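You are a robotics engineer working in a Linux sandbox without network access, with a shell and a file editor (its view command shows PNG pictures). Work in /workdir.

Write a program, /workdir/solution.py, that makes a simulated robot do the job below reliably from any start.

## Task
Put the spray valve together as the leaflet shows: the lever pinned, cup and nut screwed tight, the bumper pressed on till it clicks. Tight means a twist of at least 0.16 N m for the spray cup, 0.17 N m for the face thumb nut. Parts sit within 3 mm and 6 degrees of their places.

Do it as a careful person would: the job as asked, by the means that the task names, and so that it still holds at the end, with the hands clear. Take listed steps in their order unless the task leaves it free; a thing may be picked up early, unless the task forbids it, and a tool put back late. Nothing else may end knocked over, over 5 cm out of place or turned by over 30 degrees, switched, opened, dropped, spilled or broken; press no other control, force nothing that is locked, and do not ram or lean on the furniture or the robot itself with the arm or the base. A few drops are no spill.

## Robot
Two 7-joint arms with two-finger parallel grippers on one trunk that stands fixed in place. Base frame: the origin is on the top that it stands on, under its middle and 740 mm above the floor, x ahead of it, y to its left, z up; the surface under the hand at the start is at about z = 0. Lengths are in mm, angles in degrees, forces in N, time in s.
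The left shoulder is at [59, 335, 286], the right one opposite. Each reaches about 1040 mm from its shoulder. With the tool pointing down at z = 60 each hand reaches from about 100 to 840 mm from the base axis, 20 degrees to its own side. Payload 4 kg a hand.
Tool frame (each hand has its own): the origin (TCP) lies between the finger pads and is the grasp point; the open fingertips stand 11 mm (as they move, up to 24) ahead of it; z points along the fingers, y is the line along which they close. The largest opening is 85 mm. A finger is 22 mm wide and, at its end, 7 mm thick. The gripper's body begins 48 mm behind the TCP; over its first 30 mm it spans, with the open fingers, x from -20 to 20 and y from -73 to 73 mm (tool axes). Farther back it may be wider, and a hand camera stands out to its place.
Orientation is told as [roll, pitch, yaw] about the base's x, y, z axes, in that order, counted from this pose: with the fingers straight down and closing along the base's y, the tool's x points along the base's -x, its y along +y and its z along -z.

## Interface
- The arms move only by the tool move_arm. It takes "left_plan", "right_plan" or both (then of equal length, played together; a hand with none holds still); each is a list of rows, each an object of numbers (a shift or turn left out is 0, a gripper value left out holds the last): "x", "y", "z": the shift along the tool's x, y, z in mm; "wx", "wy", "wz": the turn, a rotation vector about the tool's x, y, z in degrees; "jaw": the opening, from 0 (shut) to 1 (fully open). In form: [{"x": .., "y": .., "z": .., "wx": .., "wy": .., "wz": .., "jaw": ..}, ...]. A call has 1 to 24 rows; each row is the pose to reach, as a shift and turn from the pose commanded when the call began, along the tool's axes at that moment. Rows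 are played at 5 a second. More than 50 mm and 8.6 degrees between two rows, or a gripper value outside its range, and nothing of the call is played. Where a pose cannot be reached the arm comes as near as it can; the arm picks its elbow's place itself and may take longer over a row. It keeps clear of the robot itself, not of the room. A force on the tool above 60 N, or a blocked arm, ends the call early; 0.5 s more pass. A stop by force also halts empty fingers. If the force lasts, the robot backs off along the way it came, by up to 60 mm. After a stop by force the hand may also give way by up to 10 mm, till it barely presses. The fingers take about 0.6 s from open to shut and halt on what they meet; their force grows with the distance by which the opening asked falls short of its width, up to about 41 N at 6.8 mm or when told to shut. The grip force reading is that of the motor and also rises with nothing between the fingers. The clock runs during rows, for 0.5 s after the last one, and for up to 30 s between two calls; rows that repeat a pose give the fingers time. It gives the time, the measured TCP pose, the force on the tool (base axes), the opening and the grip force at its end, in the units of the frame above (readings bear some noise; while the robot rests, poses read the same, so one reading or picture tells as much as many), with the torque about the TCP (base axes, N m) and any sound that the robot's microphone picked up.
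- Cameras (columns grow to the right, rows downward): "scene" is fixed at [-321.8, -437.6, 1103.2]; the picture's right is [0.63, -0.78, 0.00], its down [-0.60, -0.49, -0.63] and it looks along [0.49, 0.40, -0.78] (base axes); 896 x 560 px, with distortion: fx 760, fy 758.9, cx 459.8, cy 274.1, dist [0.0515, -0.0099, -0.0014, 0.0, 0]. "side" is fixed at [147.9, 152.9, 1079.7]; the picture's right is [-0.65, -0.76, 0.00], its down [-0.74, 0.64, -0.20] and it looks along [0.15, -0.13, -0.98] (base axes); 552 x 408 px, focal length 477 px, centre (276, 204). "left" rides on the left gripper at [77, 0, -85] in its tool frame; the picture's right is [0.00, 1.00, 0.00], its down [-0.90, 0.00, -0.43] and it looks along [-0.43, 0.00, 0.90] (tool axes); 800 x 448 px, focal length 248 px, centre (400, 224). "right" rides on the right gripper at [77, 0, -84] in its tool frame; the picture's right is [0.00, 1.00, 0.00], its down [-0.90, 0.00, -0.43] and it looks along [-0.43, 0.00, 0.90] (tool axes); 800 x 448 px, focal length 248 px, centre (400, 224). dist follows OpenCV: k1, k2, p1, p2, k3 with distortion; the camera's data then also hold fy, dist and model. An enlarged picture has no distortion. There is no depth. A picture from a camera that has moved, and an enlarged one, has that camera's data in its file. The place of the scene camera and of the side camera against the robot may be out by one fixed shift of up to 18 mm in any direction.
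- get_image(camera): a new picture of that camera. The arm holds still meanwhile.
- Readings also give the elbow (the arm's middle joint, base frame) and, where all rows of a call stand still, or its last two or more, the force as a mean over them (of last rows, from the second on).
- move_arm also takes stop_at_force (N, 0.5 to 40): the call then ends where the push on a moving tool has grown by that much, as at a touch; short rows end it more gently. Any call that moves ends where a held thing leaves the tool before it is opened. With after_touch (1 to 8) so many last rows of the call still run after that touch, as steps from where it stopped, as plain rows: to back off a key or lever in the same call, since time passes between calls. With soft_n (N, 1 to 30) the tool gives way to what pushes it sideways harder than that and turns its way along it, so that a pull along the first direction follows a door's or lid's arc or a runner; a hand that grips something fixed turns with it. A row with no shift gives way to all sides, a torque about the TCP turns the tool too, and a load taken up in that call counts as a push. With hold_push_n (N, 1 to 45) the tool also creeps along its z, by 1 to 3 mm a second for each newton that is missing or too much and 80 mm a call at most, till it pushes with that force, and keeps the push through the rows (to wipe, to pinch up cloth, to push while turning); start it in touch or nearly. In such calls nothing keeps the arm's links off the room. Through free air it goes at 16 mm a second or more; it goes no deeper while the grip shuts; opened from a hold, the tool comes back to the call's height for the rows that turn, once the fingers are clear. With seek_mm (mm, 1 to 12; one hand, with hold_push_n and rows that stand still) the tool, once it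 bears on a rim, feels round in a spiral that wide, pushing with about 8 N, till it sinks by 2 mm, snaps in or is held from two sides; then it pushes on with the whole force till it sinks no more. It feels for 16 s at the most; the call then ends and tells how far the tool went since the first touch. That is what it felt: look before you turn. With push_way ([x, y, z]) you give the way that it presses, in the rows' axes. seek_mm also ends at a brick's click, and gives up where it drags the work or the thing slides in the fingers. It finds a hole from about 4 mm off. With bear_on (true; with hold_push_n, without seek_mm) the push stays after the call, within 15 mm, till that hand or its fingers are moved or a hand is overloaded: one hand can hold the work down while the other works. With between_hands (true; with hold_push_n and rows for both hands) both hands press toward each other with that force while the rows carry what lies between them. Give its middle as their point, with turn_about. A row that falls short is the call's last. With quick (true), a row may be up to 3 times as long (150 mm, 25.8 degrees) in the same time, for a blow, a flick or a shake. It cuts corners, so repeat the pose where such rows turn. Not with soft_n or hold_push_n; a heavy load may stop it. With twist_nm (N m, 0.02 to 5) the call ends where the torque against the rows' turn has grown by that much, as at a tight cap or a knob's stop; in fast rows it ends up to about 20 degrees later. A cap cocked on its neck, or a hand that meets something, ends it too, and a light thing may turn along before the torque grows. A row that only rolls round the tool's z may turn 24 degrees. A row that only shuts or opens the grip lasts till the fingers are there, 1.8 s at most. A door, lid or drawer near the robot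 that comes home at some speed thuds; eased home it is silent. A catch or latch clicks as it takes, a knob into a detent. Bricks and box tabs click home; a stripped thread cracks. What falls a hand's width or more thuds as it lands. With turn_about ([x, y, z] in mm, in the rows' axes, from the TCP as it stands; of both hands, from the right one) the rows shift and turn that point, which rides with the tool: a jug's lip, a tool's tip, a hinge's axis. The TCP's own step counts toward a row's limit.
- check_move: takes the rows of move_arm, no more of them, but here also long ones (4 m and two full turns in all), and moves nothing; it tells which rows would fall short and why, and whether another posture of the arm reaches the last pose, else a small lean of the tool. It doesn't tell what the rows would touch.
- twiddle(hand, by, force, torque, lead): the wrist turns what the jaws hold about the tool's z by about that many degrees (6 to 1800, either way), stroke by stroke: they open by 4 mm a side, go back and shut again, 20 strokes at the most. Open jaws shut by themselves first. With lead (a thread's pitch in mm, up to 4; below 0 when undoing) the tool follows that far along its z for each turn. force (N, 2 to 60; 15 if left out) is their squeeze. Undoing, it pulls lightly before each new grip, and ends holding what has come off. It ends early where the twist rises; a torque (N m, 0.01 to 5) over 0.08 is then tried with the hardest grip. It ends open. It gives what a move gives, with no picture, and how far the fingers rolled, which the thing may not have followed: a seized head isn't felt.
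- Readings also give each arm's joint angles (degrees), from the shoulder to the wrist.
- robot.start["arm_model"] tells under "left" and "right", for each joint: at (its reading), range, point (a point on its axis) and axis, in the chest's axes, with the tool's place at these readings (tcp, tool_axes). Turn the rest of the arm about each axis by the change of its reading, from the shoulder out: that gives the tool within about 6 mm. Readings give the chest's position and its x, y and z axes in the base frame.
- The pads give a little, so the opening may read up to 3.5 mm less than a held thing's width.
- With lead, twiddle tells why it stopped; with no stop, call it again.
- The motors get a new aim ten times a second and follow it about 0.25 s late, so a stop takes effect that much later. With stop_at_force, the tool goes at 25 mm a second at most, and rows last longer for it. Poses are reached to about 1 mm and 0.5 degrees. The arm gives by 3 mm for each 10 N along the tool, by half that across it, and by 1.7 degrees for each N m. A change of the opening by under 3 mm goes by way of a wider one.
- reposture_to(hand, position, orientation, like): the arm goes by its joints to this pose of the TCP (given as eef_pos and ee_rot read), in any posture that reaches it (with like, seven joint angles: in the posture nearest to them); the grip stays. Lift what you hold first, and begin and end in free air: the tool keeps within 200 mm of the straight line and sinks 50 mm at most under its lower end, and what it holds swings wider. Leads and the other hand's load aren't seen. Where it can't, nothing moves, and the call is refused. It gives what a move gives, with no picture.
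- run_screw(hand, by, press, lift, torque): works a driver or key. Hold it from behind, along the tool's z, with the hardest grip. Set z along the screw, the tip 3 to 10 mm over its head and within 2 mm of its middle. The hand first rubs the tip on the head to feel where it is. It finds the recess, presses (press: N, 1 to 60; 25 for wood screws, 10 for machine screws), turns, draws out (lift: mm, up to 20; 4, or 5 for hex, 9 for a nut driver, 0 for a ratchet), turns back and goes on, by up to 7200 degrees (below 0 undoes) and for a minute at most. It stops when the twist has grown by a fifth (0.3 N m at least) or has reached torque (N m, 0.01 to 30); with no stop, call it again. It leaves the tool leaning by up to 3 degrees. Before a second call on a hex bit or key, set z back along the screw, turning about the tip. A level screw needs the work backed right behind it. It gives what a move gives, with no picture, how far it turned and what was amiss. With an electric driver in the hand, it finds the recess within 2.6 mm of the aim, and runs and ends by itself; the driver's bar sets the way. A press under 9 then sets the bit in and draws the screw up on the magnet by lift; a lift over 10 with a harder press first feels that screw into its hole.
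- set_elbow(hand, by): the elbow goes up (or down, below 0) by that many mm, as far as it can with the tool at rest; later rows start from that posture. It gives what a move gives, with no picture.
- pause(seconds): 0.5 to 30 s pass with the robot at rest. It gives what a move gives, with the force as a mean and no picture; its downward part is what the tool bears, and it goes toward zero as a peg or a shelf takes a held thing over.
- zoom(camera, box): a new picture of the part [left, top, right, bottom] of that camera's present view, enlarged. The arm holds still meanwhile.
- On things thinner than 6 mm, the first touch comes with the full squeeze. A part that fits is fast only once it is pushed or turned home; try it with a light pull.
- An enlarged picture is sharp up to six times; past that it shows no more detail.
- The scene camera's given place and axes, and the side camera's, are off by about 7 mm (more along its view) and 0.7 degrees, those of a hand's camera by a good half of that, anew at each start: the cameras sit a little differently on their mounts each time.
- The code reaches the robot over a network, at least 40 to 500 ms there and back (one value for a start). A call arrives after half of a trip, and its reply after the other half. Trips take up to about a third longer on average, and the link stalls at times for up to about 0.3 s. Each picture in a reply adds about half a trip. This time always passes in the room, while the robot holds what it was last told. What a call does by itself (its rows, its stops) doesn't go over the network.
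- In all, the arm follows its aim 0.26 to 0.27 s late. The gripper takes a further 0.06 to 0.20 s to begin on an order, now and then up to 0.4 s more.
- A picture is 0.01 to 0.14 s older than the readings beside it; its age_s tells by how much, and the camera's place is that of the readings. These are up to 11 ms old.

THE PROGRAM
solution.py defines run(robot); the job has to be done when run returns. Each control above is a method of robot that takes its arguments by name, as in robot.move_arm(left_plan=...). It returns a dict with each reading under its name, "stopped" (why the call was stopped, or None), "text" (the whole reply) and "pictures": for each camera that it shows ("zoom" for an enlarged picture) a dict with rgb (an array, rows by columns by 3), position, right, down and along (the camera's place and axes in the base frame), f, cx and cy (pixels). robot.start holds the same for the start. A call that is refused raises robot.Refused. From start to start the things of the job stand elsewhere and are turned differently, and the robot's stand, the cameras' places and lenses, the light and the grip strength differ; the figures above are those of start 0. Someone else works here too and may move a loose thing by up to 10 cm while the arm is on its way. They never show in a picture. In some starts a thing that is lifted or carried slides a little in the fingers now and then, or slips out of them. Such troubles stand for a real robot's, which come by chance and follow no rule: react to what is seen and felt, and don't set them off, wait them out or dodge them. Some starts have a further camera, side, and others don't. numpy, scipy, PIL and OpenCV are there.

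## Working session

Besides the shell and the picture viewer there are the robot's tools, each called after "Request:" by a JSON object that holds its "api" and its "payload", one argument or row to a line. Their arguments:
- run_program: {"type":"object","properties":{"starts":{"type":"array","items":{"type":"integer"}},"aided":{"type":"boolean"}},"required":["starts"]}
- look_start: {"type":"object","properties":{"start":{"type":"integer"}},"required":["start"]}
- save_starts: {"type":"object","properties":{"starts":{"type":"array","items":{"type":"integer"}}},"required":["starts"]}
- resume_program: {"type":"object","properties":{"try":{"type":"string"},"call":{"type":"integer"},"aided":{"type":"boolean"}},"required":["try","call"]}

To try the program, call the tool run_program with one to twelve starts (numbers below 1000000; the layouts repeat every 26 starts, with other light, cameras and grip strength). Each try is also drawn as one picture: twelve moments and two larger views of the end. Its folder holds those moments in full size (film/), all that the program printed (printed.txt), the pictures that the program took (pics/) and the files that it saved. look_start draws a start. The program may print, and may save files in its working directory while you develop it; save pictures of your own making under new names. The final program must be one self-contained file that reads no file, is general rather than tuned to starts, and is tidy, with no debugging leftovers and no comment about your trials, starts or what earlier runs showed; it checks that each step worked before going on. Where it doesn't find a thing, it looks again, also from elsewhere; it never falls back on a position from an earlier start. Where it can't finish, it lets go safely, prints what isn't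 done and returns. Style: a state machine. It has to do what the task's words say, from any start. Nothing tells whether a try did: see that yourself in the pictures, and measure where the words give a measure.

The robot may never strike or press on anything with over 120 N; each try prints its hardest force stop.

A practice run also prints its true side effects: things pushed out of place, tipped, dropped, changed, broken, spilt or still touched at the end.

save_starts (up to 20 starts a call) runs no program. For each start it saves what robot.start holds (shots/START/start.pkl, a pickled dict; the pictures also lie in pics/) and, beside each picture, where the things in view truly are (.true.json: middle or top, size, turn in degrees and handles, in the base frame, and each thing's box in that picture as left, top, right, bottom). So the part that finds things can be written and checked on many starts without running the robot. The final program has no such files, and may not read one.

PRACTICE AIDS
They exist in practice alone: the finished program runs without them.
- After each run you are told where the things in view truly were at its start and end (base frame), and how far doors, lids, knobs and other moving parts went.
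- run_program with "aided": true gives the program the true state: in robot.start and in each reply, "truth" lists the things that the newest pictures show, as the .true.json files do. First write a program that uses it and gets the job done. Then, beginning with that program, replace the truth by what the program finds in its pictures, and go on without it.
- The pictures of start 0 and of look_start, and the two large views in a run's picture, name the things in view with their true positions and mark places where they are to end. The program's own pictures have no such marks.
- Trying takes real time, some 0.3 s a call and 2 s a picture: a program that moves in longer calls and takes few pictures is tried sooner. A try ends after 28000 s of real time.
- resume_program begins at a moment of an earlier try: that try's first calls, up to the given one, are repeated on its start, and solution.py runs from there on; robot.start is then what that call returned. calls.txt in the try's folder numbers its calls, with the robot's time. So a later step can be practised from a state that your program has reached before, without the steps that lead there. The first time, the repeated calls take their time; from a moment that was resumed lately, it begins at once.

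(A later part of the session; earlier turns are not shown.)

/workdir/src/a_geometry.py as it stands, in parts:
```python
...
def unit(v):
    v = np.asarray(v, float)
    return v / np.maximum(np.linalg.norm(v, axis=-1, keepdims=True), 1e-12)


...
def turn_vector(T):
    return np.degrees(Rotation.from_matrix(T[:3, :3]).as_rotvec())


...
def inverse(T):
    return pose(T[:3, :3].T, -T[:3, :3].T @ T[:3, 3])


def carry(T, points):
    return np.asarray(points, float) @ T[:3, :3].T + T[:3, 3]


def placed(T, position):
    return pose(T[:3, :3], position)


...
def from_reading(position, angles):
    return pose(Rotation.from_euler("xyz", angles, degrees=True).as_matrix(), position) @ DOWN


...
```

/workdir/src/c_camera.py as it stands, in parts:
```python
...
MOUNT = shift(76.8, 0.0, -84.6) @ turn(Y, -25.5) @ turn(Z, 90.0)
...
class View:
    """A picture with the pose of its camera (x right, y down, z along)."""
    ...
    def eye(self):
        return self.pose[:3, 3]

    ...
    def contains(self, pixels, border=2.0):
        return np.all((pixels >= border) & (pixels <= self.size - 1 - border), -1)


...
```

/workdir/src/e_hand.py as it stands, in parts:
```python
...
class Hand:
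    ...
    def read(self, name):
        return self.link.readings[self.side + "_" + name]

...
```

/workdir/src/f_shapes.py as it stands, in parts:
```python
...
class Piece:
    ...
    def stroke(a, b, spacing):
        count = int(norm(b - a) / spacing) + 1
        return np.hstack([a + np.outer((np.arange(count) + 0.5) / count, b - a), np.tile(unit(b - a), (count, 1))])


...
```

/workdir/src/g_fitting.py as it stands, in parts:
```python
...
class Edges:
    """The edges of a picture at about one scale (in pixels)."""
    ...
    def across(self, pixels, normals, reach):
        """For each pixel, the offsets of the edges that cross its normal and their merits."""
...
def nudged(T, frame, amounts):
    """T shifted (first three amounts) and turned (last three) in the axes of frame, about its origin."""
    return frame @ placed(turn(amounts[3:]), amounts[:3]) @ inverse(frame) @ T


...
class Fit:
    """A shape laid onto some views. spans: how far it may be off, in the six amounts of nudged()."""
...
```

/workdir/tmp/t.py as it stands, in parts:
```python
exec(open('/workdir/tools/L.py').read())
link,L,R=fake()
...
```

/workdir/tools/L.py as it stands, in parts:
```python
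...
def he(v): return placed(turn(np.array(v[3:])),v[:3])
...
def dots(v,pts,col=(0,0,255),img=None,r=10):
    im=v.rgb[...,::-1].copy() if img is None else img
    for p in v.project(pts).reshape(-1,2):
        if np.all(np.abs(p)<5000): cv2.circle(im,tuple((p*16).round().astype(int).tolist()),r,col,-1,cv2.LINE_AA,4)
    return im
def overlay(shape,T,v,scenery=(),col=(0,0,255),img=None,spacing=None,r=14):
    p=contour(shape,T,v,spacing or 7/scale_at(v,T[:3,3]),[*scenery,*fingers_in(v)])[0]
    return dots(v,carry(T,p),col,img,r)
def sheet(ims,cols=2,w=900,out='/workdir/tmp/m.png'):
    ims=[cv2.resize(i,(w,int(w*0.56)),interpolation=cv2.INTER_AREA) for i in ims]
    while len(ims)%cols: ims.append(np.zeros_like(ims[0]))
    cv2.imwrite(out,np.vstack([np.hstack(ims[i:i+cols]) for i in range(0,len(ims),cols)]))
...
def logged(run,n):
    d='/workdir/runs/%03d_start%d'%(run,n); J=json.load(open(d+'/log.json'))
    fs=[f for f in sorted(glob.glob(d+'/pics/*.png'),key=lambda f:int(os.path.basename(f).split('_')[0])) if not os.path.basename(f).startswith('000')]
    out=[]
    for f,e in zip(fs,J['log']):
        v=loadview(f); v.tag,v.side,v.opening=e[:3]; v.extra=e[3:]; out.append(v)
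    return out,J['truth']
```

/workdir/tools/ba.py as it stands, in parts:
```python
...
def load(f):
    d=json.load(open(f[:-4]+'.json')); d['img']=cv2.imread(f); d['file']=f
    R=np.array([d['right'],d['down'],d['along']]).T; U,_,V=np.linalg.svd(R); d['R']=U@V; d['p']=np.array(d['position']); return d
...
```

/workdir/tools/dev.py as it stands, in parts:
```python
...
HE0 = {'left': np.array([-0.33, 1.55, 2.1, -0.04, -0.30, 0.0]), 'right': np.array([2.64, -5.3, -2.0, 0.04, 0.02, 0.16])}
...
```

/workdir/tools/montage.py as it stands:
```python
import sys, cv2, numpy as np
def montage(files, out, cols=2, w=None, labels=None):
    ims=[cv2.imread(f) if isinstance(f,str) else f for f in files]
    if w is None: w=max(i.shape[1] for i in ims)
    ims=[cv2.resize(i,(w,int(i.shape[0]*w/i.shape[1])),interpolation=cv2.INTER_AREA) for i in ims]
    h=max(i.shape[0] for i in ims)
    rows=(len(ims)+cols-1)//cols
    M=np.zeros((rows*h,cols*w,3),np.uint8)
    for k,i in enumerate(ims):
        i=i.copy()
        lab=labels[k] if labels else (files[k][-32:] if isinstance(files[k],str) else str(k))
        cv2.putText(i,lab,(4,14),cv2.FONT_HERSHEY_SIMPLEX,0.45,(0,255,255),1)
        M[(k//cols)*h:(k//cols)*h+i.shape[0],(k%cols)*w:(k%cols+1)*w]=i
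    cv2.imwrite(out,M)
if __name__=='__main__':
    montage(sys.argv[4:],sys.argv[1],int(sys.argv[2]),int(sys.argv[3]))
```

View /workdir/tmp/m.png

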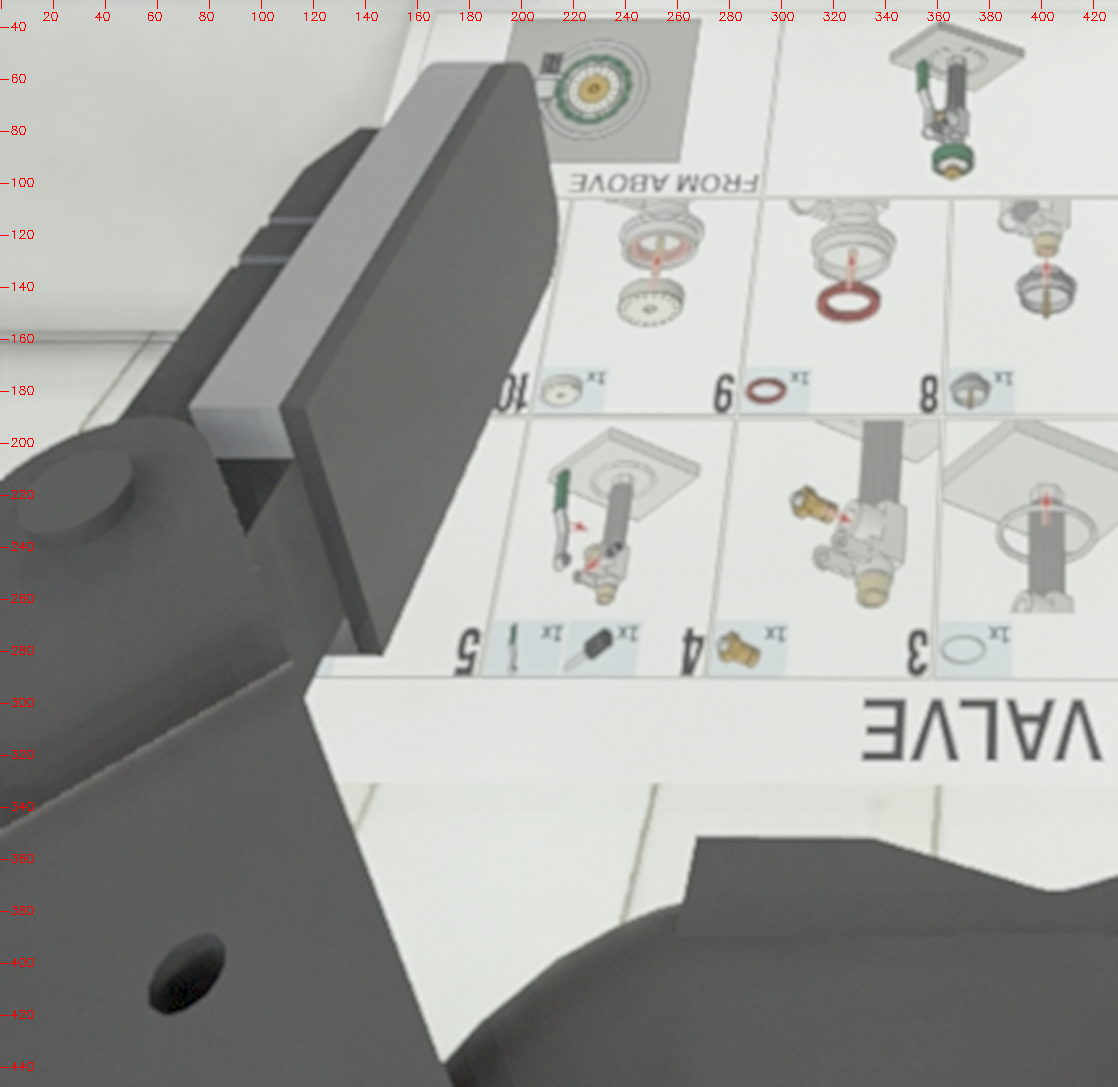

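```bash
cd /workdir && cat > tools/gripmodel.py <<'EOF'
exec(open('tools/L.py').read())
views=[]
for n in range(12):
    vs,_=logged(36,n)
    for v in vs:
        if v.tag=='finger' and v.opening>80: v.key=(n,v.side); views.append(v)
ref=[v for v in views if v.key==(0,'left')][1]
segs=[((144,82),(75,183),11),((188,60),(109,183),11),((168,54),(196,54),8),((209,141),(148,279),-11),((128,281.5),(145,281.5),-11),
((118,301),(168,434),-10),((270,352),(335,352),11),((340,353),(398,371),11),((267,354),(263,375),14),((87,136),(48,188),6.5),((85,206),(110,206),6.5),((136,80),(118,94),6.5)]
def cam(v,c): return inverse(v.tool)@v.given@he(c)
def proj(v,c,P):
    C=cam(v,c); q=(P-C[:3,3])@C[:3,:3]; return q[...,:2]/q[...,2:]*v.focal+v.centre
C=cam(ref,HE0['left']); S=[]
for a,b,x in segs:
    r=np.c_[(np.array([a,b],float)-ref.centre)/ref.focal,[1,1]]@C[:3,:3].T
    S.append(C[:3,3]+r*((x-C[0,3])/r[:,:1]))
S=np.array(S); print(S.reshape(-1,6))
class Wire(Piece):
    def __init__(s,S): s.S=S; super().__init__([(-40,-40),(40,-40),(40,40)],np.eye(4),1.0)
    def holds(s,p): return np.zeros(p.shape[:-1],bool)
    def edges(s,eye,sp):
        for a,b in s.S: yield s.stroke(a,b,sp),1.0
full=lambda S: np.concatenate([S,S*[1,-1,1]])
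def calib(v,S):
    o=v.opening; v.opening=None
    f=Fit([Wire(full(S))],v.tool,[v],[7,7,7,.5,.5,.5],frame=placed(v.given,v.tool[:3,3]),grain=0.3)
    f=Fit([Wire(full(S))],f.pose,[v],[1.5,1.5,3,1,1,1],frame=placed(v.given,v.tool[:3,3]),grain=0.15)
    v.opening=o
    Cc=inverse(v.given)@v.tool@inverse(f.pose)@v.given
    return np.r_[Cc[:3,3],turn_vector(Cc)],f.support
cs={}
for v in views:
    c,s=calib(v,S); print(v.key,c,'%.2f'%s)
    if s>cs.get(v.key,(0,0))[1]: cs[v.key]=(c,s)
pickle.dump((S,cs),open('tmp/grip0.pkl','wb'))
EOF
time python tools/gripmodel.py
```

```text
[[ 11.   -49.12  -1.7   11.   -48.99 -25.62]
 [ 11.   -43.34   5.34  11.   -43.92 -25.61]
 [  8.   -50.44  11.7    8.   -44.44  11.71]
 [-11.   -42.76   6.01 -11.   -42.64 -25.57]
 [-11.   -45.77 -26.01 -11.   -42.95 -26.  ]
 [-10.   -45.34 -29.89 -10.   -30.61 -47.09]
 [ 11.   -14.81 -48.72  11.    -7.7  -48.69]
 [ 11.    -7.14 -48.79  11.    -0.79 -50.54]
 [ 14.   -14.4  -50.55  14.   -14.36 -52.5 ]
 [  6.5  -56.05 -11.12   6.5  -56.15 -22.52]
 [  6.5  -48.5  -25.89   6.5  -44.7  -25.88]
 [  6.5  -54.49   4.73   6.5  -56.05   0.33]]
(0, 'left') [-0.37  2.05  2.25  0.19 -0.34 -0.04] 0.69
(0, 'right') [ 2.37 -4.35 -1.77  0.44  0.11  0.14] 0.68
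(0, 'left') [-0.38  2.05  2.25  0.19 -0.35 -0.05] 0.72
(0, 'right') [ 2.33 -4.38 -1.74  0.42  0.12  0.12] 0.69
(1, 'left') [-2.12  0.44  4.14  0.76  0.21 -0.01] 0.73
(1, 'right') [-3.21 -2.14 -5.11 -0.33  0.19  0.42] 0.50
(1, 'left') [-2.13  0.45  4.13  0.76  0.2  -0.03] 0.72
(1, 'right') [-3.33 -2.31 -5.15 -0.41  0.24  0.38] 0.50
(2, 'left') [ 0.71  6.15  2.64  0.24 -0.06 -0.5 ] 0.40
(2, 'right') [ 0.84  7.65  0.19  0.67 -0.37  0.38] 0.40
(2, 'left') [ 2.33  6.15  2.76  0.3  -0.64  0.05] 0.34
(2, 'right') [ 1.16  7.16  1.48  0.78 -0.27  0.86] 0.38
(3, 'left') [2.6  2.02 1.99 0.32 0.38 0.13] 0.61
(3, 'right') [ 1.41  0.13  1.69  0.43 -0.41  0.21] 0.67
(3, 'left') [2.61 2.   1.99 0.3  0.35 0.12] 0.64
(3, 'right') [ 1.43  0.28  1.73  0.51 -0.42  0.22] 0.68
(4, 'left') [-0.68 -0.58 -2.62  0.45  0.06  0.41] 0.53
(4, 'right') [-1.54  0.02  0.22  0.35 -0.23 -0.03] 0.60
(4, 'left') [-0.6  -0.51 -2.66  0.51  0.03  0.45] 0.53
(4, 'right') [-1.79 -0.66  0.11 -0.02 -0.15 -0.11] 0.54
(5, 'left') [-1.23  5.33  3.18 -0.12 -0.12 -0.21] 0.53
(5, 'right') [ 0.15  4.71 -0.15 -0.31  0.19 -0.37] 0.59
(5, 'left') [-0.78  4.55  3.08 -0.6  -0.4  -0.16] 0.53
(5, 'right') [ 0.05  4.17 -0.31 -0.6   0.24 -0.4 ] 0.54
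(6, 'left') [0.02 2.87 4.35 0.77 0.21 0.27] 0.65
(6, 'right') [ 0.39  4.    2.84 -0.26  0.15  0.14] 0.67
(6, 'left') [0.02 2.9  4.36 0.78 0.2  0.27] 0.66
(6, 'right') [ 0.35  3.85  2.78 -0.34  0.18  0.13] 0.68
(7, 'left') [-1.18  1.21  0.72  0.48 -0.22 -0.05] 0.61
(7, 'right') [-1.21  0.76 -9.02 -0.38  0.34 -0.19] 0.49
(7, 'left') [-1.16  1.23  0.7   0.51 -0.23 -0.03] 0.62
(7, 'right') [-1.01  0.99 -8.93 -0.26  0.2  -0.23] 0.51
(8, 'left') [ 1.75 -3.62 -6.83  0.29 -0.22 -0.19] 0.57
(8, 'right') [-0.68 -0.13  5.56  0.65  0.2   0.16] 0.72
(8, 'left') [ 2.11 -4.48 -6.96 -0.14 -0.41 -0.18] 0.49
(8, 'right') [-0.73  0.07  5.59  0.76  0.22  0.15] 0.74
(9, 'left') [-0.2  -3.37 -6.9   0.09  0.24  0.48] 0.63
(9, 'right') [ 0.59 -3.02 -0.8  -0.04  0.11  0.07] 0.64
(9, 'left') [-0.37 -4.05 -7.04 -0.24  0.29  0.43] 0.59
(9, 'right') [ 0.56 -2.81 -0.76  0.08  0.11  0.06] 0.66
(10, 'left') [ 1.22  0.19  2.85  0.31  0.15 -0.06] 0.66
(10, 'right') [-2.12 -2.82  3.34 -0.02  0.15  0.13] 0.71
(10, 'left') [ 1.34 -0.56  2.76 -0.12  0.08 -0.07] 0.61
(10, 'right') [-2.12 -2.66  3.36  0.07  0.16  0.14] 0.72
(11, 'left') [-2.09 -1.85 -8.06  0.36 -0.17 -0.21] 0.58
(11, 'right') [-0.13  0.75  1.4   0.29  0.22 -0.07] 0.69
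(11, 'left') [-2.13 -1.92 -8.06  0.33 -0.17 -0.21] 0.59
(11, 'right') [-0.09  0.51  1.32  0.18  0.19 -0.07] 0.69
real	0m28.006s
user	0m38.457s
sys	0m2.283s
```

```bash
cd /workdir && cat > tools/gripmodel2.py <<'EOF'
src=open('tools/gripmodel.py').read()
exec(src[:src.index("cs={}")])
S0,cs=pickle.load(open('tmp/grip0.pkl','rb'))
keys=sorted(cs); Cs=np.array([cs[k][0] for k in keys]); S=S0.copy()
E={id(v):Edges(v,1.0) for v in views}
ts=np.linspace(0.08,0.92,10)
def pts(S): F=full(S); return F[:,:1]+ts[None,:,None]*(F[:,1:]-F[:,:1])
for it,reach in enumerate((6,4,3,2,2)):
    obs=[]
    for v in views:
        k=keys.index(v.key); px=proj(v,Cs[k],pts(S)); d=unit(px[:,-1]-px[:,0]); n=np.repeat((d[:,::-1]*[1,-1])[:,None],10,1)
        o,m=E[id(v)].across(px.reshape(-1,2),n.reshape(-1,2),reach); b=(m*np.exp(-0.5*(o/reach)**2)).argmax(1); e=np.arange(len(b))
        ok=(m[e,b]>0.5)&v.contains(px.reshape(-1,2),4)
        obs.append((v,k,px.reshape(-1,2)+o[e,b][:,None]*n.reshape(-1,2),ok))
    def res(p,ret=False):
        S_=p[:72].reshape(12,2,3); C_=p[72:].reshape(-1,6); out=[]; F=full(S_)
        for v,k,q,ok in obs:
            ab=proj(v,C_[k],F); d=unit(ab[:,1]-ab[:,0]); n=d[:,::-1]*[1,-1]
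            out.append((((q.reshape(24,10,2)-ab[:,:1])*n[:,None]).sum(2).ravel()*ok))
        if ret: return np.array(out)
        pr=[(S_-S0).ravel()/ (6.0 if it>0 else 1.0), ((S_-S0)*unit(S0[:,1]-S0[:,0])[:,None]).sum(2).ravel()*3,(S_[3,:,0]+11)/0.05,(S_[3,:,1]+42.65)/0.05,(S_[0,:,0]-11)/0.1,
            (C_[0]-HE0['left'])/np.array([.3,.3,.3,.1,.1,.1]),(C_[1]-HE0['right'])/np.array([.3,.3,.3,.1,.1,.1]),(C_/np.array([4,4,4,.35,.35,.35])).ravel()]
        r=np.concatenate(out); r=r/np.sqrt(1+(r/0.5)**2)
        return np.concatenate([r/0.6]+pr)
    r=optimize.least_squares(res,np.r_[S.ravel(),Cs.ravel()],max_nfev=5,x_scale=1.0)
    S=r.x[:72].reshape(12,2,3); Cs=r.x[72:].reshape(-1,6)
    R=res(r.x,True); print(it,'median |r|',np.median(np.abs(R[R!=0])),'used',(R!=0).mean())
R=R.reshape(48,2,12,10)
print('per segment',[ '%.2f/%.2f'%(np.median(np.abs(R[:,:,i][R[:,:,i]!=0])),(R[:,:,i]!=0).mean()) for i in range(12)])
print(S.reshape(-1,6)); print(Cs[:2],HE0); print('mean',Cs.mean(0),'sd',Cs.std(0))
pickle.dump((S,dict(zip(keys,Cs))),open('tmp/grip1.pkl','wb'))
for v,Rv in zip(views,R):
    print(v.key,'%.2f/%.2f'%(np.median(np.abs(Rv[Rv!=0])),(Rv!=0).mean()),end='; ')
EOF
time python tools/gripmodel2.py | tail -32
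```

```text
 [  8.   -50.44  11.7    8.   -44.44  11.71]
 [-11.   -42.76   6.01 -11.   -42.64 -25.57]
 [-11.   -45.77 -26.01 -11.   -42.95 -26.  ]
 [-10.   -45.34 -29.89 -10.   -30.61 -47.09]
 [ 11.   -14.81 -48.72  11.    -7.7  -48.69]
 [ 11.    -7.14 -48.79  11.    -0.79 -50.54]
 [ 14.   -14.4  -50.55  14.   -14.36 -52.5 ]
 [  6.5  -56.05 -11.12   6.5  -56.15 -22.52]
 [  6.5  -48.5  -25.89   6.5  -44.7  -25.88]
 [  6.5  -54.49   4.73   6.5  -56.05   0.33]]
0 median |r| 0.13797037399622658 used 0.9001736111111112
1 median |r| 0.12087749867723119 used 0.8307291666666666
2 median |r| 0.12831822497877945 used 0.8796875
3 median |r| 0.12116257950751663 used 0.8297743055555555
4 median |r| 0.11979426675131126 used 0.8152777777777778
per segment ['0.16/1.00', '0.11/0.99', '0.17/0.90', '0.17/0.99', '0.14/0.81', '0.31/0.46', '0.06/0.93', '0.05/0.91', '1.08/0.12', '0.14/1.00', '0.13/0.76', '0.12/0.93']
[[ 10.99 -49.2   -1.7   10.99 -49.21 -25.62]
 [ 10.83 -44.19   5.36  10.85 -44.22 -25.6 ]
 [  9.23 -50.43  10.12   9.45 -44.44   9.76]
 [-11.   -42.65   6.01 -11.   -42.65 -25.57]
 [-11.97 -45.77 -25.56 -12.07 -42.95 -25.45]
 [ -7.16 -45.52 -30.04 -11.29 -30.86 -47.3 ]
 [  9.89 -14.81 -48.14   9.91  -7.7  -48.14]
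 [  9.88  -7.02 -48.37   9.96  -0.67 -50.12]
 [ 14.21 -14.46 -50.55  24.16 -12.22 -52.27]
 [  6.8  -56.2  -11.12   6.64 -56.34 -22.52]
 [  6.84 -48.5  -26.16   6.61 -44.7  -25.97]
 [  6.73 -54.3    4.66   6.41 -56.4    0.46]]
[[-0.38  1.55  1.98 -0.05 -0.3   0.01]
 [ 2.59 -5.17 -1.91  0.04  0.02  0.17]] {'left': array([-0.33,  1.55,  2.1 , -0.04, -0.3 ,  0.  ]), 'right': array([ 2.64, -5.3 , -2.  ,  0.04,  0.02,  0.16])}
mean [-0.12  0.18 -0.43 -0.01 -0.    0.06] sd [1.6  3.18 4.16 0.3  0.23 0.22]
(0, 'left') 0.10/0.88; (0, 'right') 0.11/0.85; (0, 'left') 0.09/0.90; (0, 'right') 0.10/0.83; (1, 'left') 0.07/0.87; (1, 'right') 0.11/0.80; (1, 'left') 0.08/0.88; (1, 'right') 0.12/0.78; (2, 'left') 0.22/0.39; (2, 'right') 0.21/0.53; (2, 'left') 0.29/0.38; (2, 'right') 0.24/0.41; (3, 'left') 0.07/0.87; (3, 'right') 0.14/0.82; (3, 'left') 0.05/0.87; (3, 'right') 0.11/0.86; (4, 'left') 0.12/0.83; (4, 'right') 0.11/0.92; (4, 'left') 0.11/0.83; (4, 'right') 0.81/0.83; (5, 'left') 0.20/0.75; (5, 'right') 0.11/0.80; (5, 'left') 0.36/0.88; (5, 'right') 0.57/0.84; (6, 'left') 0.12/0.90; (6, 'right') 0.12/0.88; (6, 'left') 0.12/0.95; (6, 'right') 0.18/0.87; (7, 'left') 0.08/0.83; (7, 'right') 0.11/0.80; (7, 'left') 0.08/0.85; (7, 'right') 0.14/0.79; (8, 'left') 0.09/0.81; (8, 'right') 0.19/0.88; (8, 'left') 0.76/0.80; (8, 'right') 0.11/0.85; (9, 'left') 0.14/0.81; (9, 'right') 0.12/0.86; (9, 'left') 0.33/0.85; (9, 'right') 0.10/0.87; (10, 'left') 0.09/0.87; (10, 'right') 0.08/0.88; (10, 'left') 1.07/0.90; (10, 'right') 0.11/0.88; (11, 'left') 0.07/0.85; (11, 'right') 0.14/0.88; (11, 'left') 0.06/0.82; (11, 'right') 0.15/0.89; 
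real	0m51.121s
user	0m57.590s
sys	0m1.319s
```

```bash
cd /workdir && cat > tools/gripmodel3.py <<'EOF'
src=open('tools/gripmodel.py').read()
exec(src[:src.index("cs={}")].replace("print(S.reshape(-1,6))",""))
S,cs=pickle.load(open('tmp/grip1.pkl','rb'))
ims=[]
for v in views:
    if v.key in((2,'left'),(2,'right')):
        F=full(S); P=(F[:,:1]+np.linspace(0,1,8)[None,:,None]*(F[:,1:]-F[:,:1])).reshape(-1,3)
        v.pose=v.given@he(cs[v.key]); ims.append(dots(v,carry(v.tool,P),r=16)); print(v.opening,cs[v.key])
sheet(ims,2,800)
EOF
python tools/gripmodel3.py
```

```text
84.9 [ 2.25  5.47  2.59 -0.16 -0.26  0.57]
85.0 [ 0.68  7.48 -0.21  0.56 -0.4   0.15]
85.1 [ 2.25  5.47  2.59 -0.16 -0.26  0.57]
85.1 [ 0.68  7.48 -0.21  0.56 -0.4   0.15]
```

View /workdir/tmp/m.png

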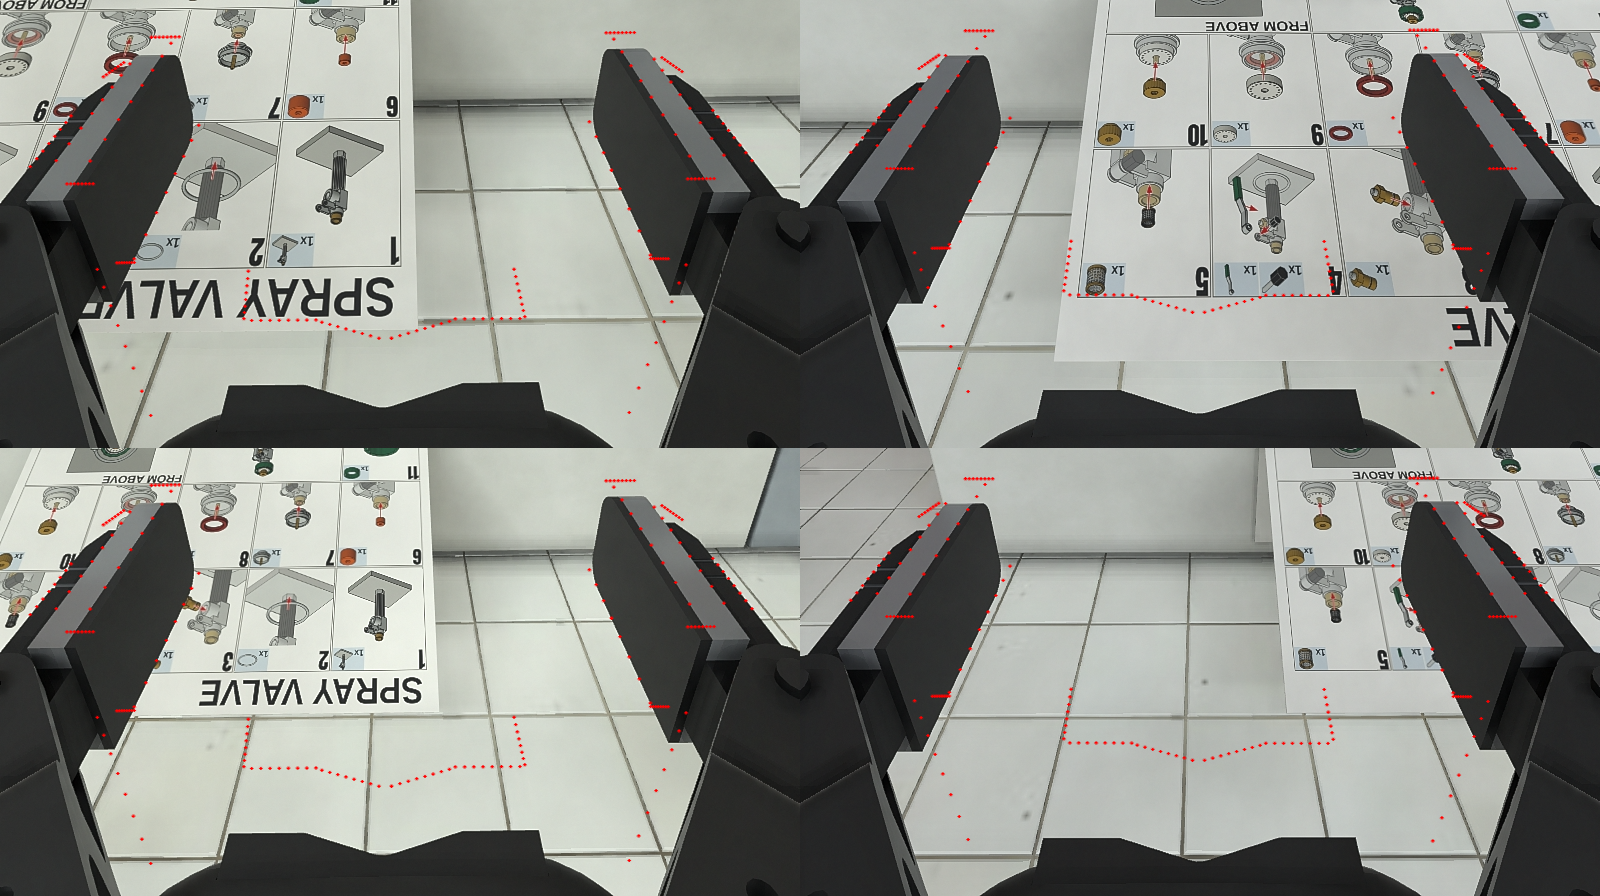

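```bash
cd /workdir && python - <<'EOF'
exec(open('tools/L.py').read())
for n in range(13):
    s=pickle.load(open(f'shots/{n}/start.pkl','rb'))
    o=[]
    for h in('left','right'):
        v=View(s['pictures'][h]); M=inverse(from_reading(s[h+'_eef_pos'],s[h+'_ee_rot']))@v.given
        o+= [M[:3,3],turn_vector(inverse(MOUNT)@M),v.focal[0],v.size]
    print(n,*o, list(s['pictures']))
EOF
```

```text
0 [ 76.8   0.2 -84.8] [ 0.   -0.01  0.01] 248.1 [800 448] [ 75.9   0.  -84.2] [-0.    0.01  0.02] 248.1 [800 448] ['scene', 'right', 'left', 'side']
1 [ 76.7   0.1 -84.7] [-0.03  0.06  0.05] 248.1 [800 448] [ 77.25   0.7  -84.13] [0.03 0.07 0.05] 248.1 [800 448] ['scene', 'right', 'left', 'side']
2 [ 77.15   0.13 -84.73] [ 0.04  0.03 -0.05] 248.1 [800 448] [ 77.6   0.4 -84.5] [ 0.02  0.05 -0.08] 248.1 [800 448] ['scene', 'right', 'left', 'side']
3 [ 77.1   0.1 -84.6] [-0.02  0.01  0.01] 248.1 [800 448] [ 76.15  -0.05 -84.53] [-0.   -0.05 -0.  ] 248.1 [800 448] ['scene', 'right', 'left', 'side']
4 [ 76.65  -0.1  -84.63] [0.15 0.08 0.09] 248.1 [800 448] [ 76.7  -1.1 -84.5] [0.08 0.06 0.11] 248.1 [800 448] ['scene', 'right', 'left', 'side']
5 [ 77.   -0.1 -84.6] [ 0.03  0.12 -0.06] 248.1 [800 448] [ 76.95   0.33 -83.93] [ 0.08  0.05 -0.01] 248.1 [800 448] ['scene', 'right', 'left', 'side']
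6 [ 76.9   0.3 -84.7] [ 0.09 -0.06 -0.04] 248.1 [800 448] [ 77.5   1.1 -84.3] [ 0.08 -0.03 -0.05] 248.1 [800 448] ['scene', 'right', 'left', 'side']
7 [ 76.8  -0.1 -84.8] [ 0.01  0.06 -0.15] 248.1 [800 448] [ 76.4    0.33 -84.5 ] [ 0.01  0.02 -0.06] 248.1 [800 448] ['scene', 'right', 'left', 'side']
8 [ 76.7  -0.2 -84.7] [-0.05  0.11 -0.04] 248.1 [800 448] [ 76.05   0.65 -84.33] [ 0.01  0.05 -0.02] 248.1 [800 448] ['scene', 'right', 'left', 'side']
9 [ 76.9   0.1 -84.7] [ 0.   -0.01 -0.04] 248.1 [800 448] [ 77.1  -0.8 -84.4] [-0.04  0.02  0.01] 248.1 [800 448] ['scene', 'right', 'left', 'side']
10 [ 76.7   0.1 -84.6] [ 0.04 -0.01 -0.02] 248.1 [800 448] [ 77.15   1.15 -84.43] [ 0.09 -0.03 -0.01] 248.1 [800 448] ['scene', 'right', 'left', 'side']
11 [ 76.9   0.  -84.7] [ 0.07 -0.05 -0.08] 248.1 [800 448] [ 77.5   0.5 -84.2] [ 0.07 -0.06 -0.06] 248.1 [800 448] ['scene', 'right', 'left', 'side']
12 [ 76.8   0.1 -84.6] [-0.02  0.07 -0.  ] 248.1 [800 448] [ 76.    0.4 -84.3] [-0.04  0.1  -0.  ] 248.1 [800 448] ['scene', 'right', 'left', 'side']
```

```bash
cd /workdir && cat > tools/gripmodel3.py <<'EOF'
src=open('tools/gripmodel.py').read()
exec(src[:src.index("cs={}")].replace("print(S.reshape(-1,6))",""))
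S,cs=pickle.load(open('tmp/grip1.pkl','rb'))
S=np.delete(S,[5,8],0)
ims=[]
for v in views:
    if v.key in((2,'left'),(2,'right')):
        v.opening=None; fr=placed(v.given,v.tool[:3,3]); W=[Wire(full(S))]
        fs=[Fit(W,nudged(v.tool,fr,np.array([0,0,z,0,0,0.])),[v],[6,10,3,.3,.3,.3],frame=fr,grain=0.5) for z in range(-20,21,5)]
        print([round(f.support,2) for f in fs])
        f=max(fs,key=lambda f:f.support)
        f=Fit(W,f.pose,[v],[1.5,1.5,3,1,1,1],frame=fr,grain=0.15)
        Cc=inverse(v.given)@v.tool@inverse(f.pose)@v.given
        print(np.r_[Cc[:3,3],turn_vector(Cc)],f.support)
        ims.append(overlay(W,f.pose,v))
sheet(ims[:2],2,800)
EOF
python tools/gripmodel3.py
```

```text
[0.59, 0.66, 0.93, 0.93, 0.7, 0.59, 0.48, 0.33, 0.29]
[ 2.44  2.91  8.32 -0.11 -0.24  0.8 ] 0.9399346398402
[0.62, 0.66, 0.94, 0.94, 0.7, 0.58, 0.46, 0.31, 0.27]
[ 0.48  2.7   8.47  0.07 -0.22  0.29] 0.9234378874191348
[0.45, 0.65, 0.92, 0.92, 0.67, 0.6, 0.45, 0.35, 0.37]
[ 2.48  2.63  8.22 -0.24 -0.24  0.83] 0.92232647498546
[0.59, 0.74, 0.95, 0.95, 0.65, 0.62, 0.4, 0.32, 0.34]
[ 0.5   2.71  8.45  0.09 -0.22  0.3 ] 0.9303247216513078
```

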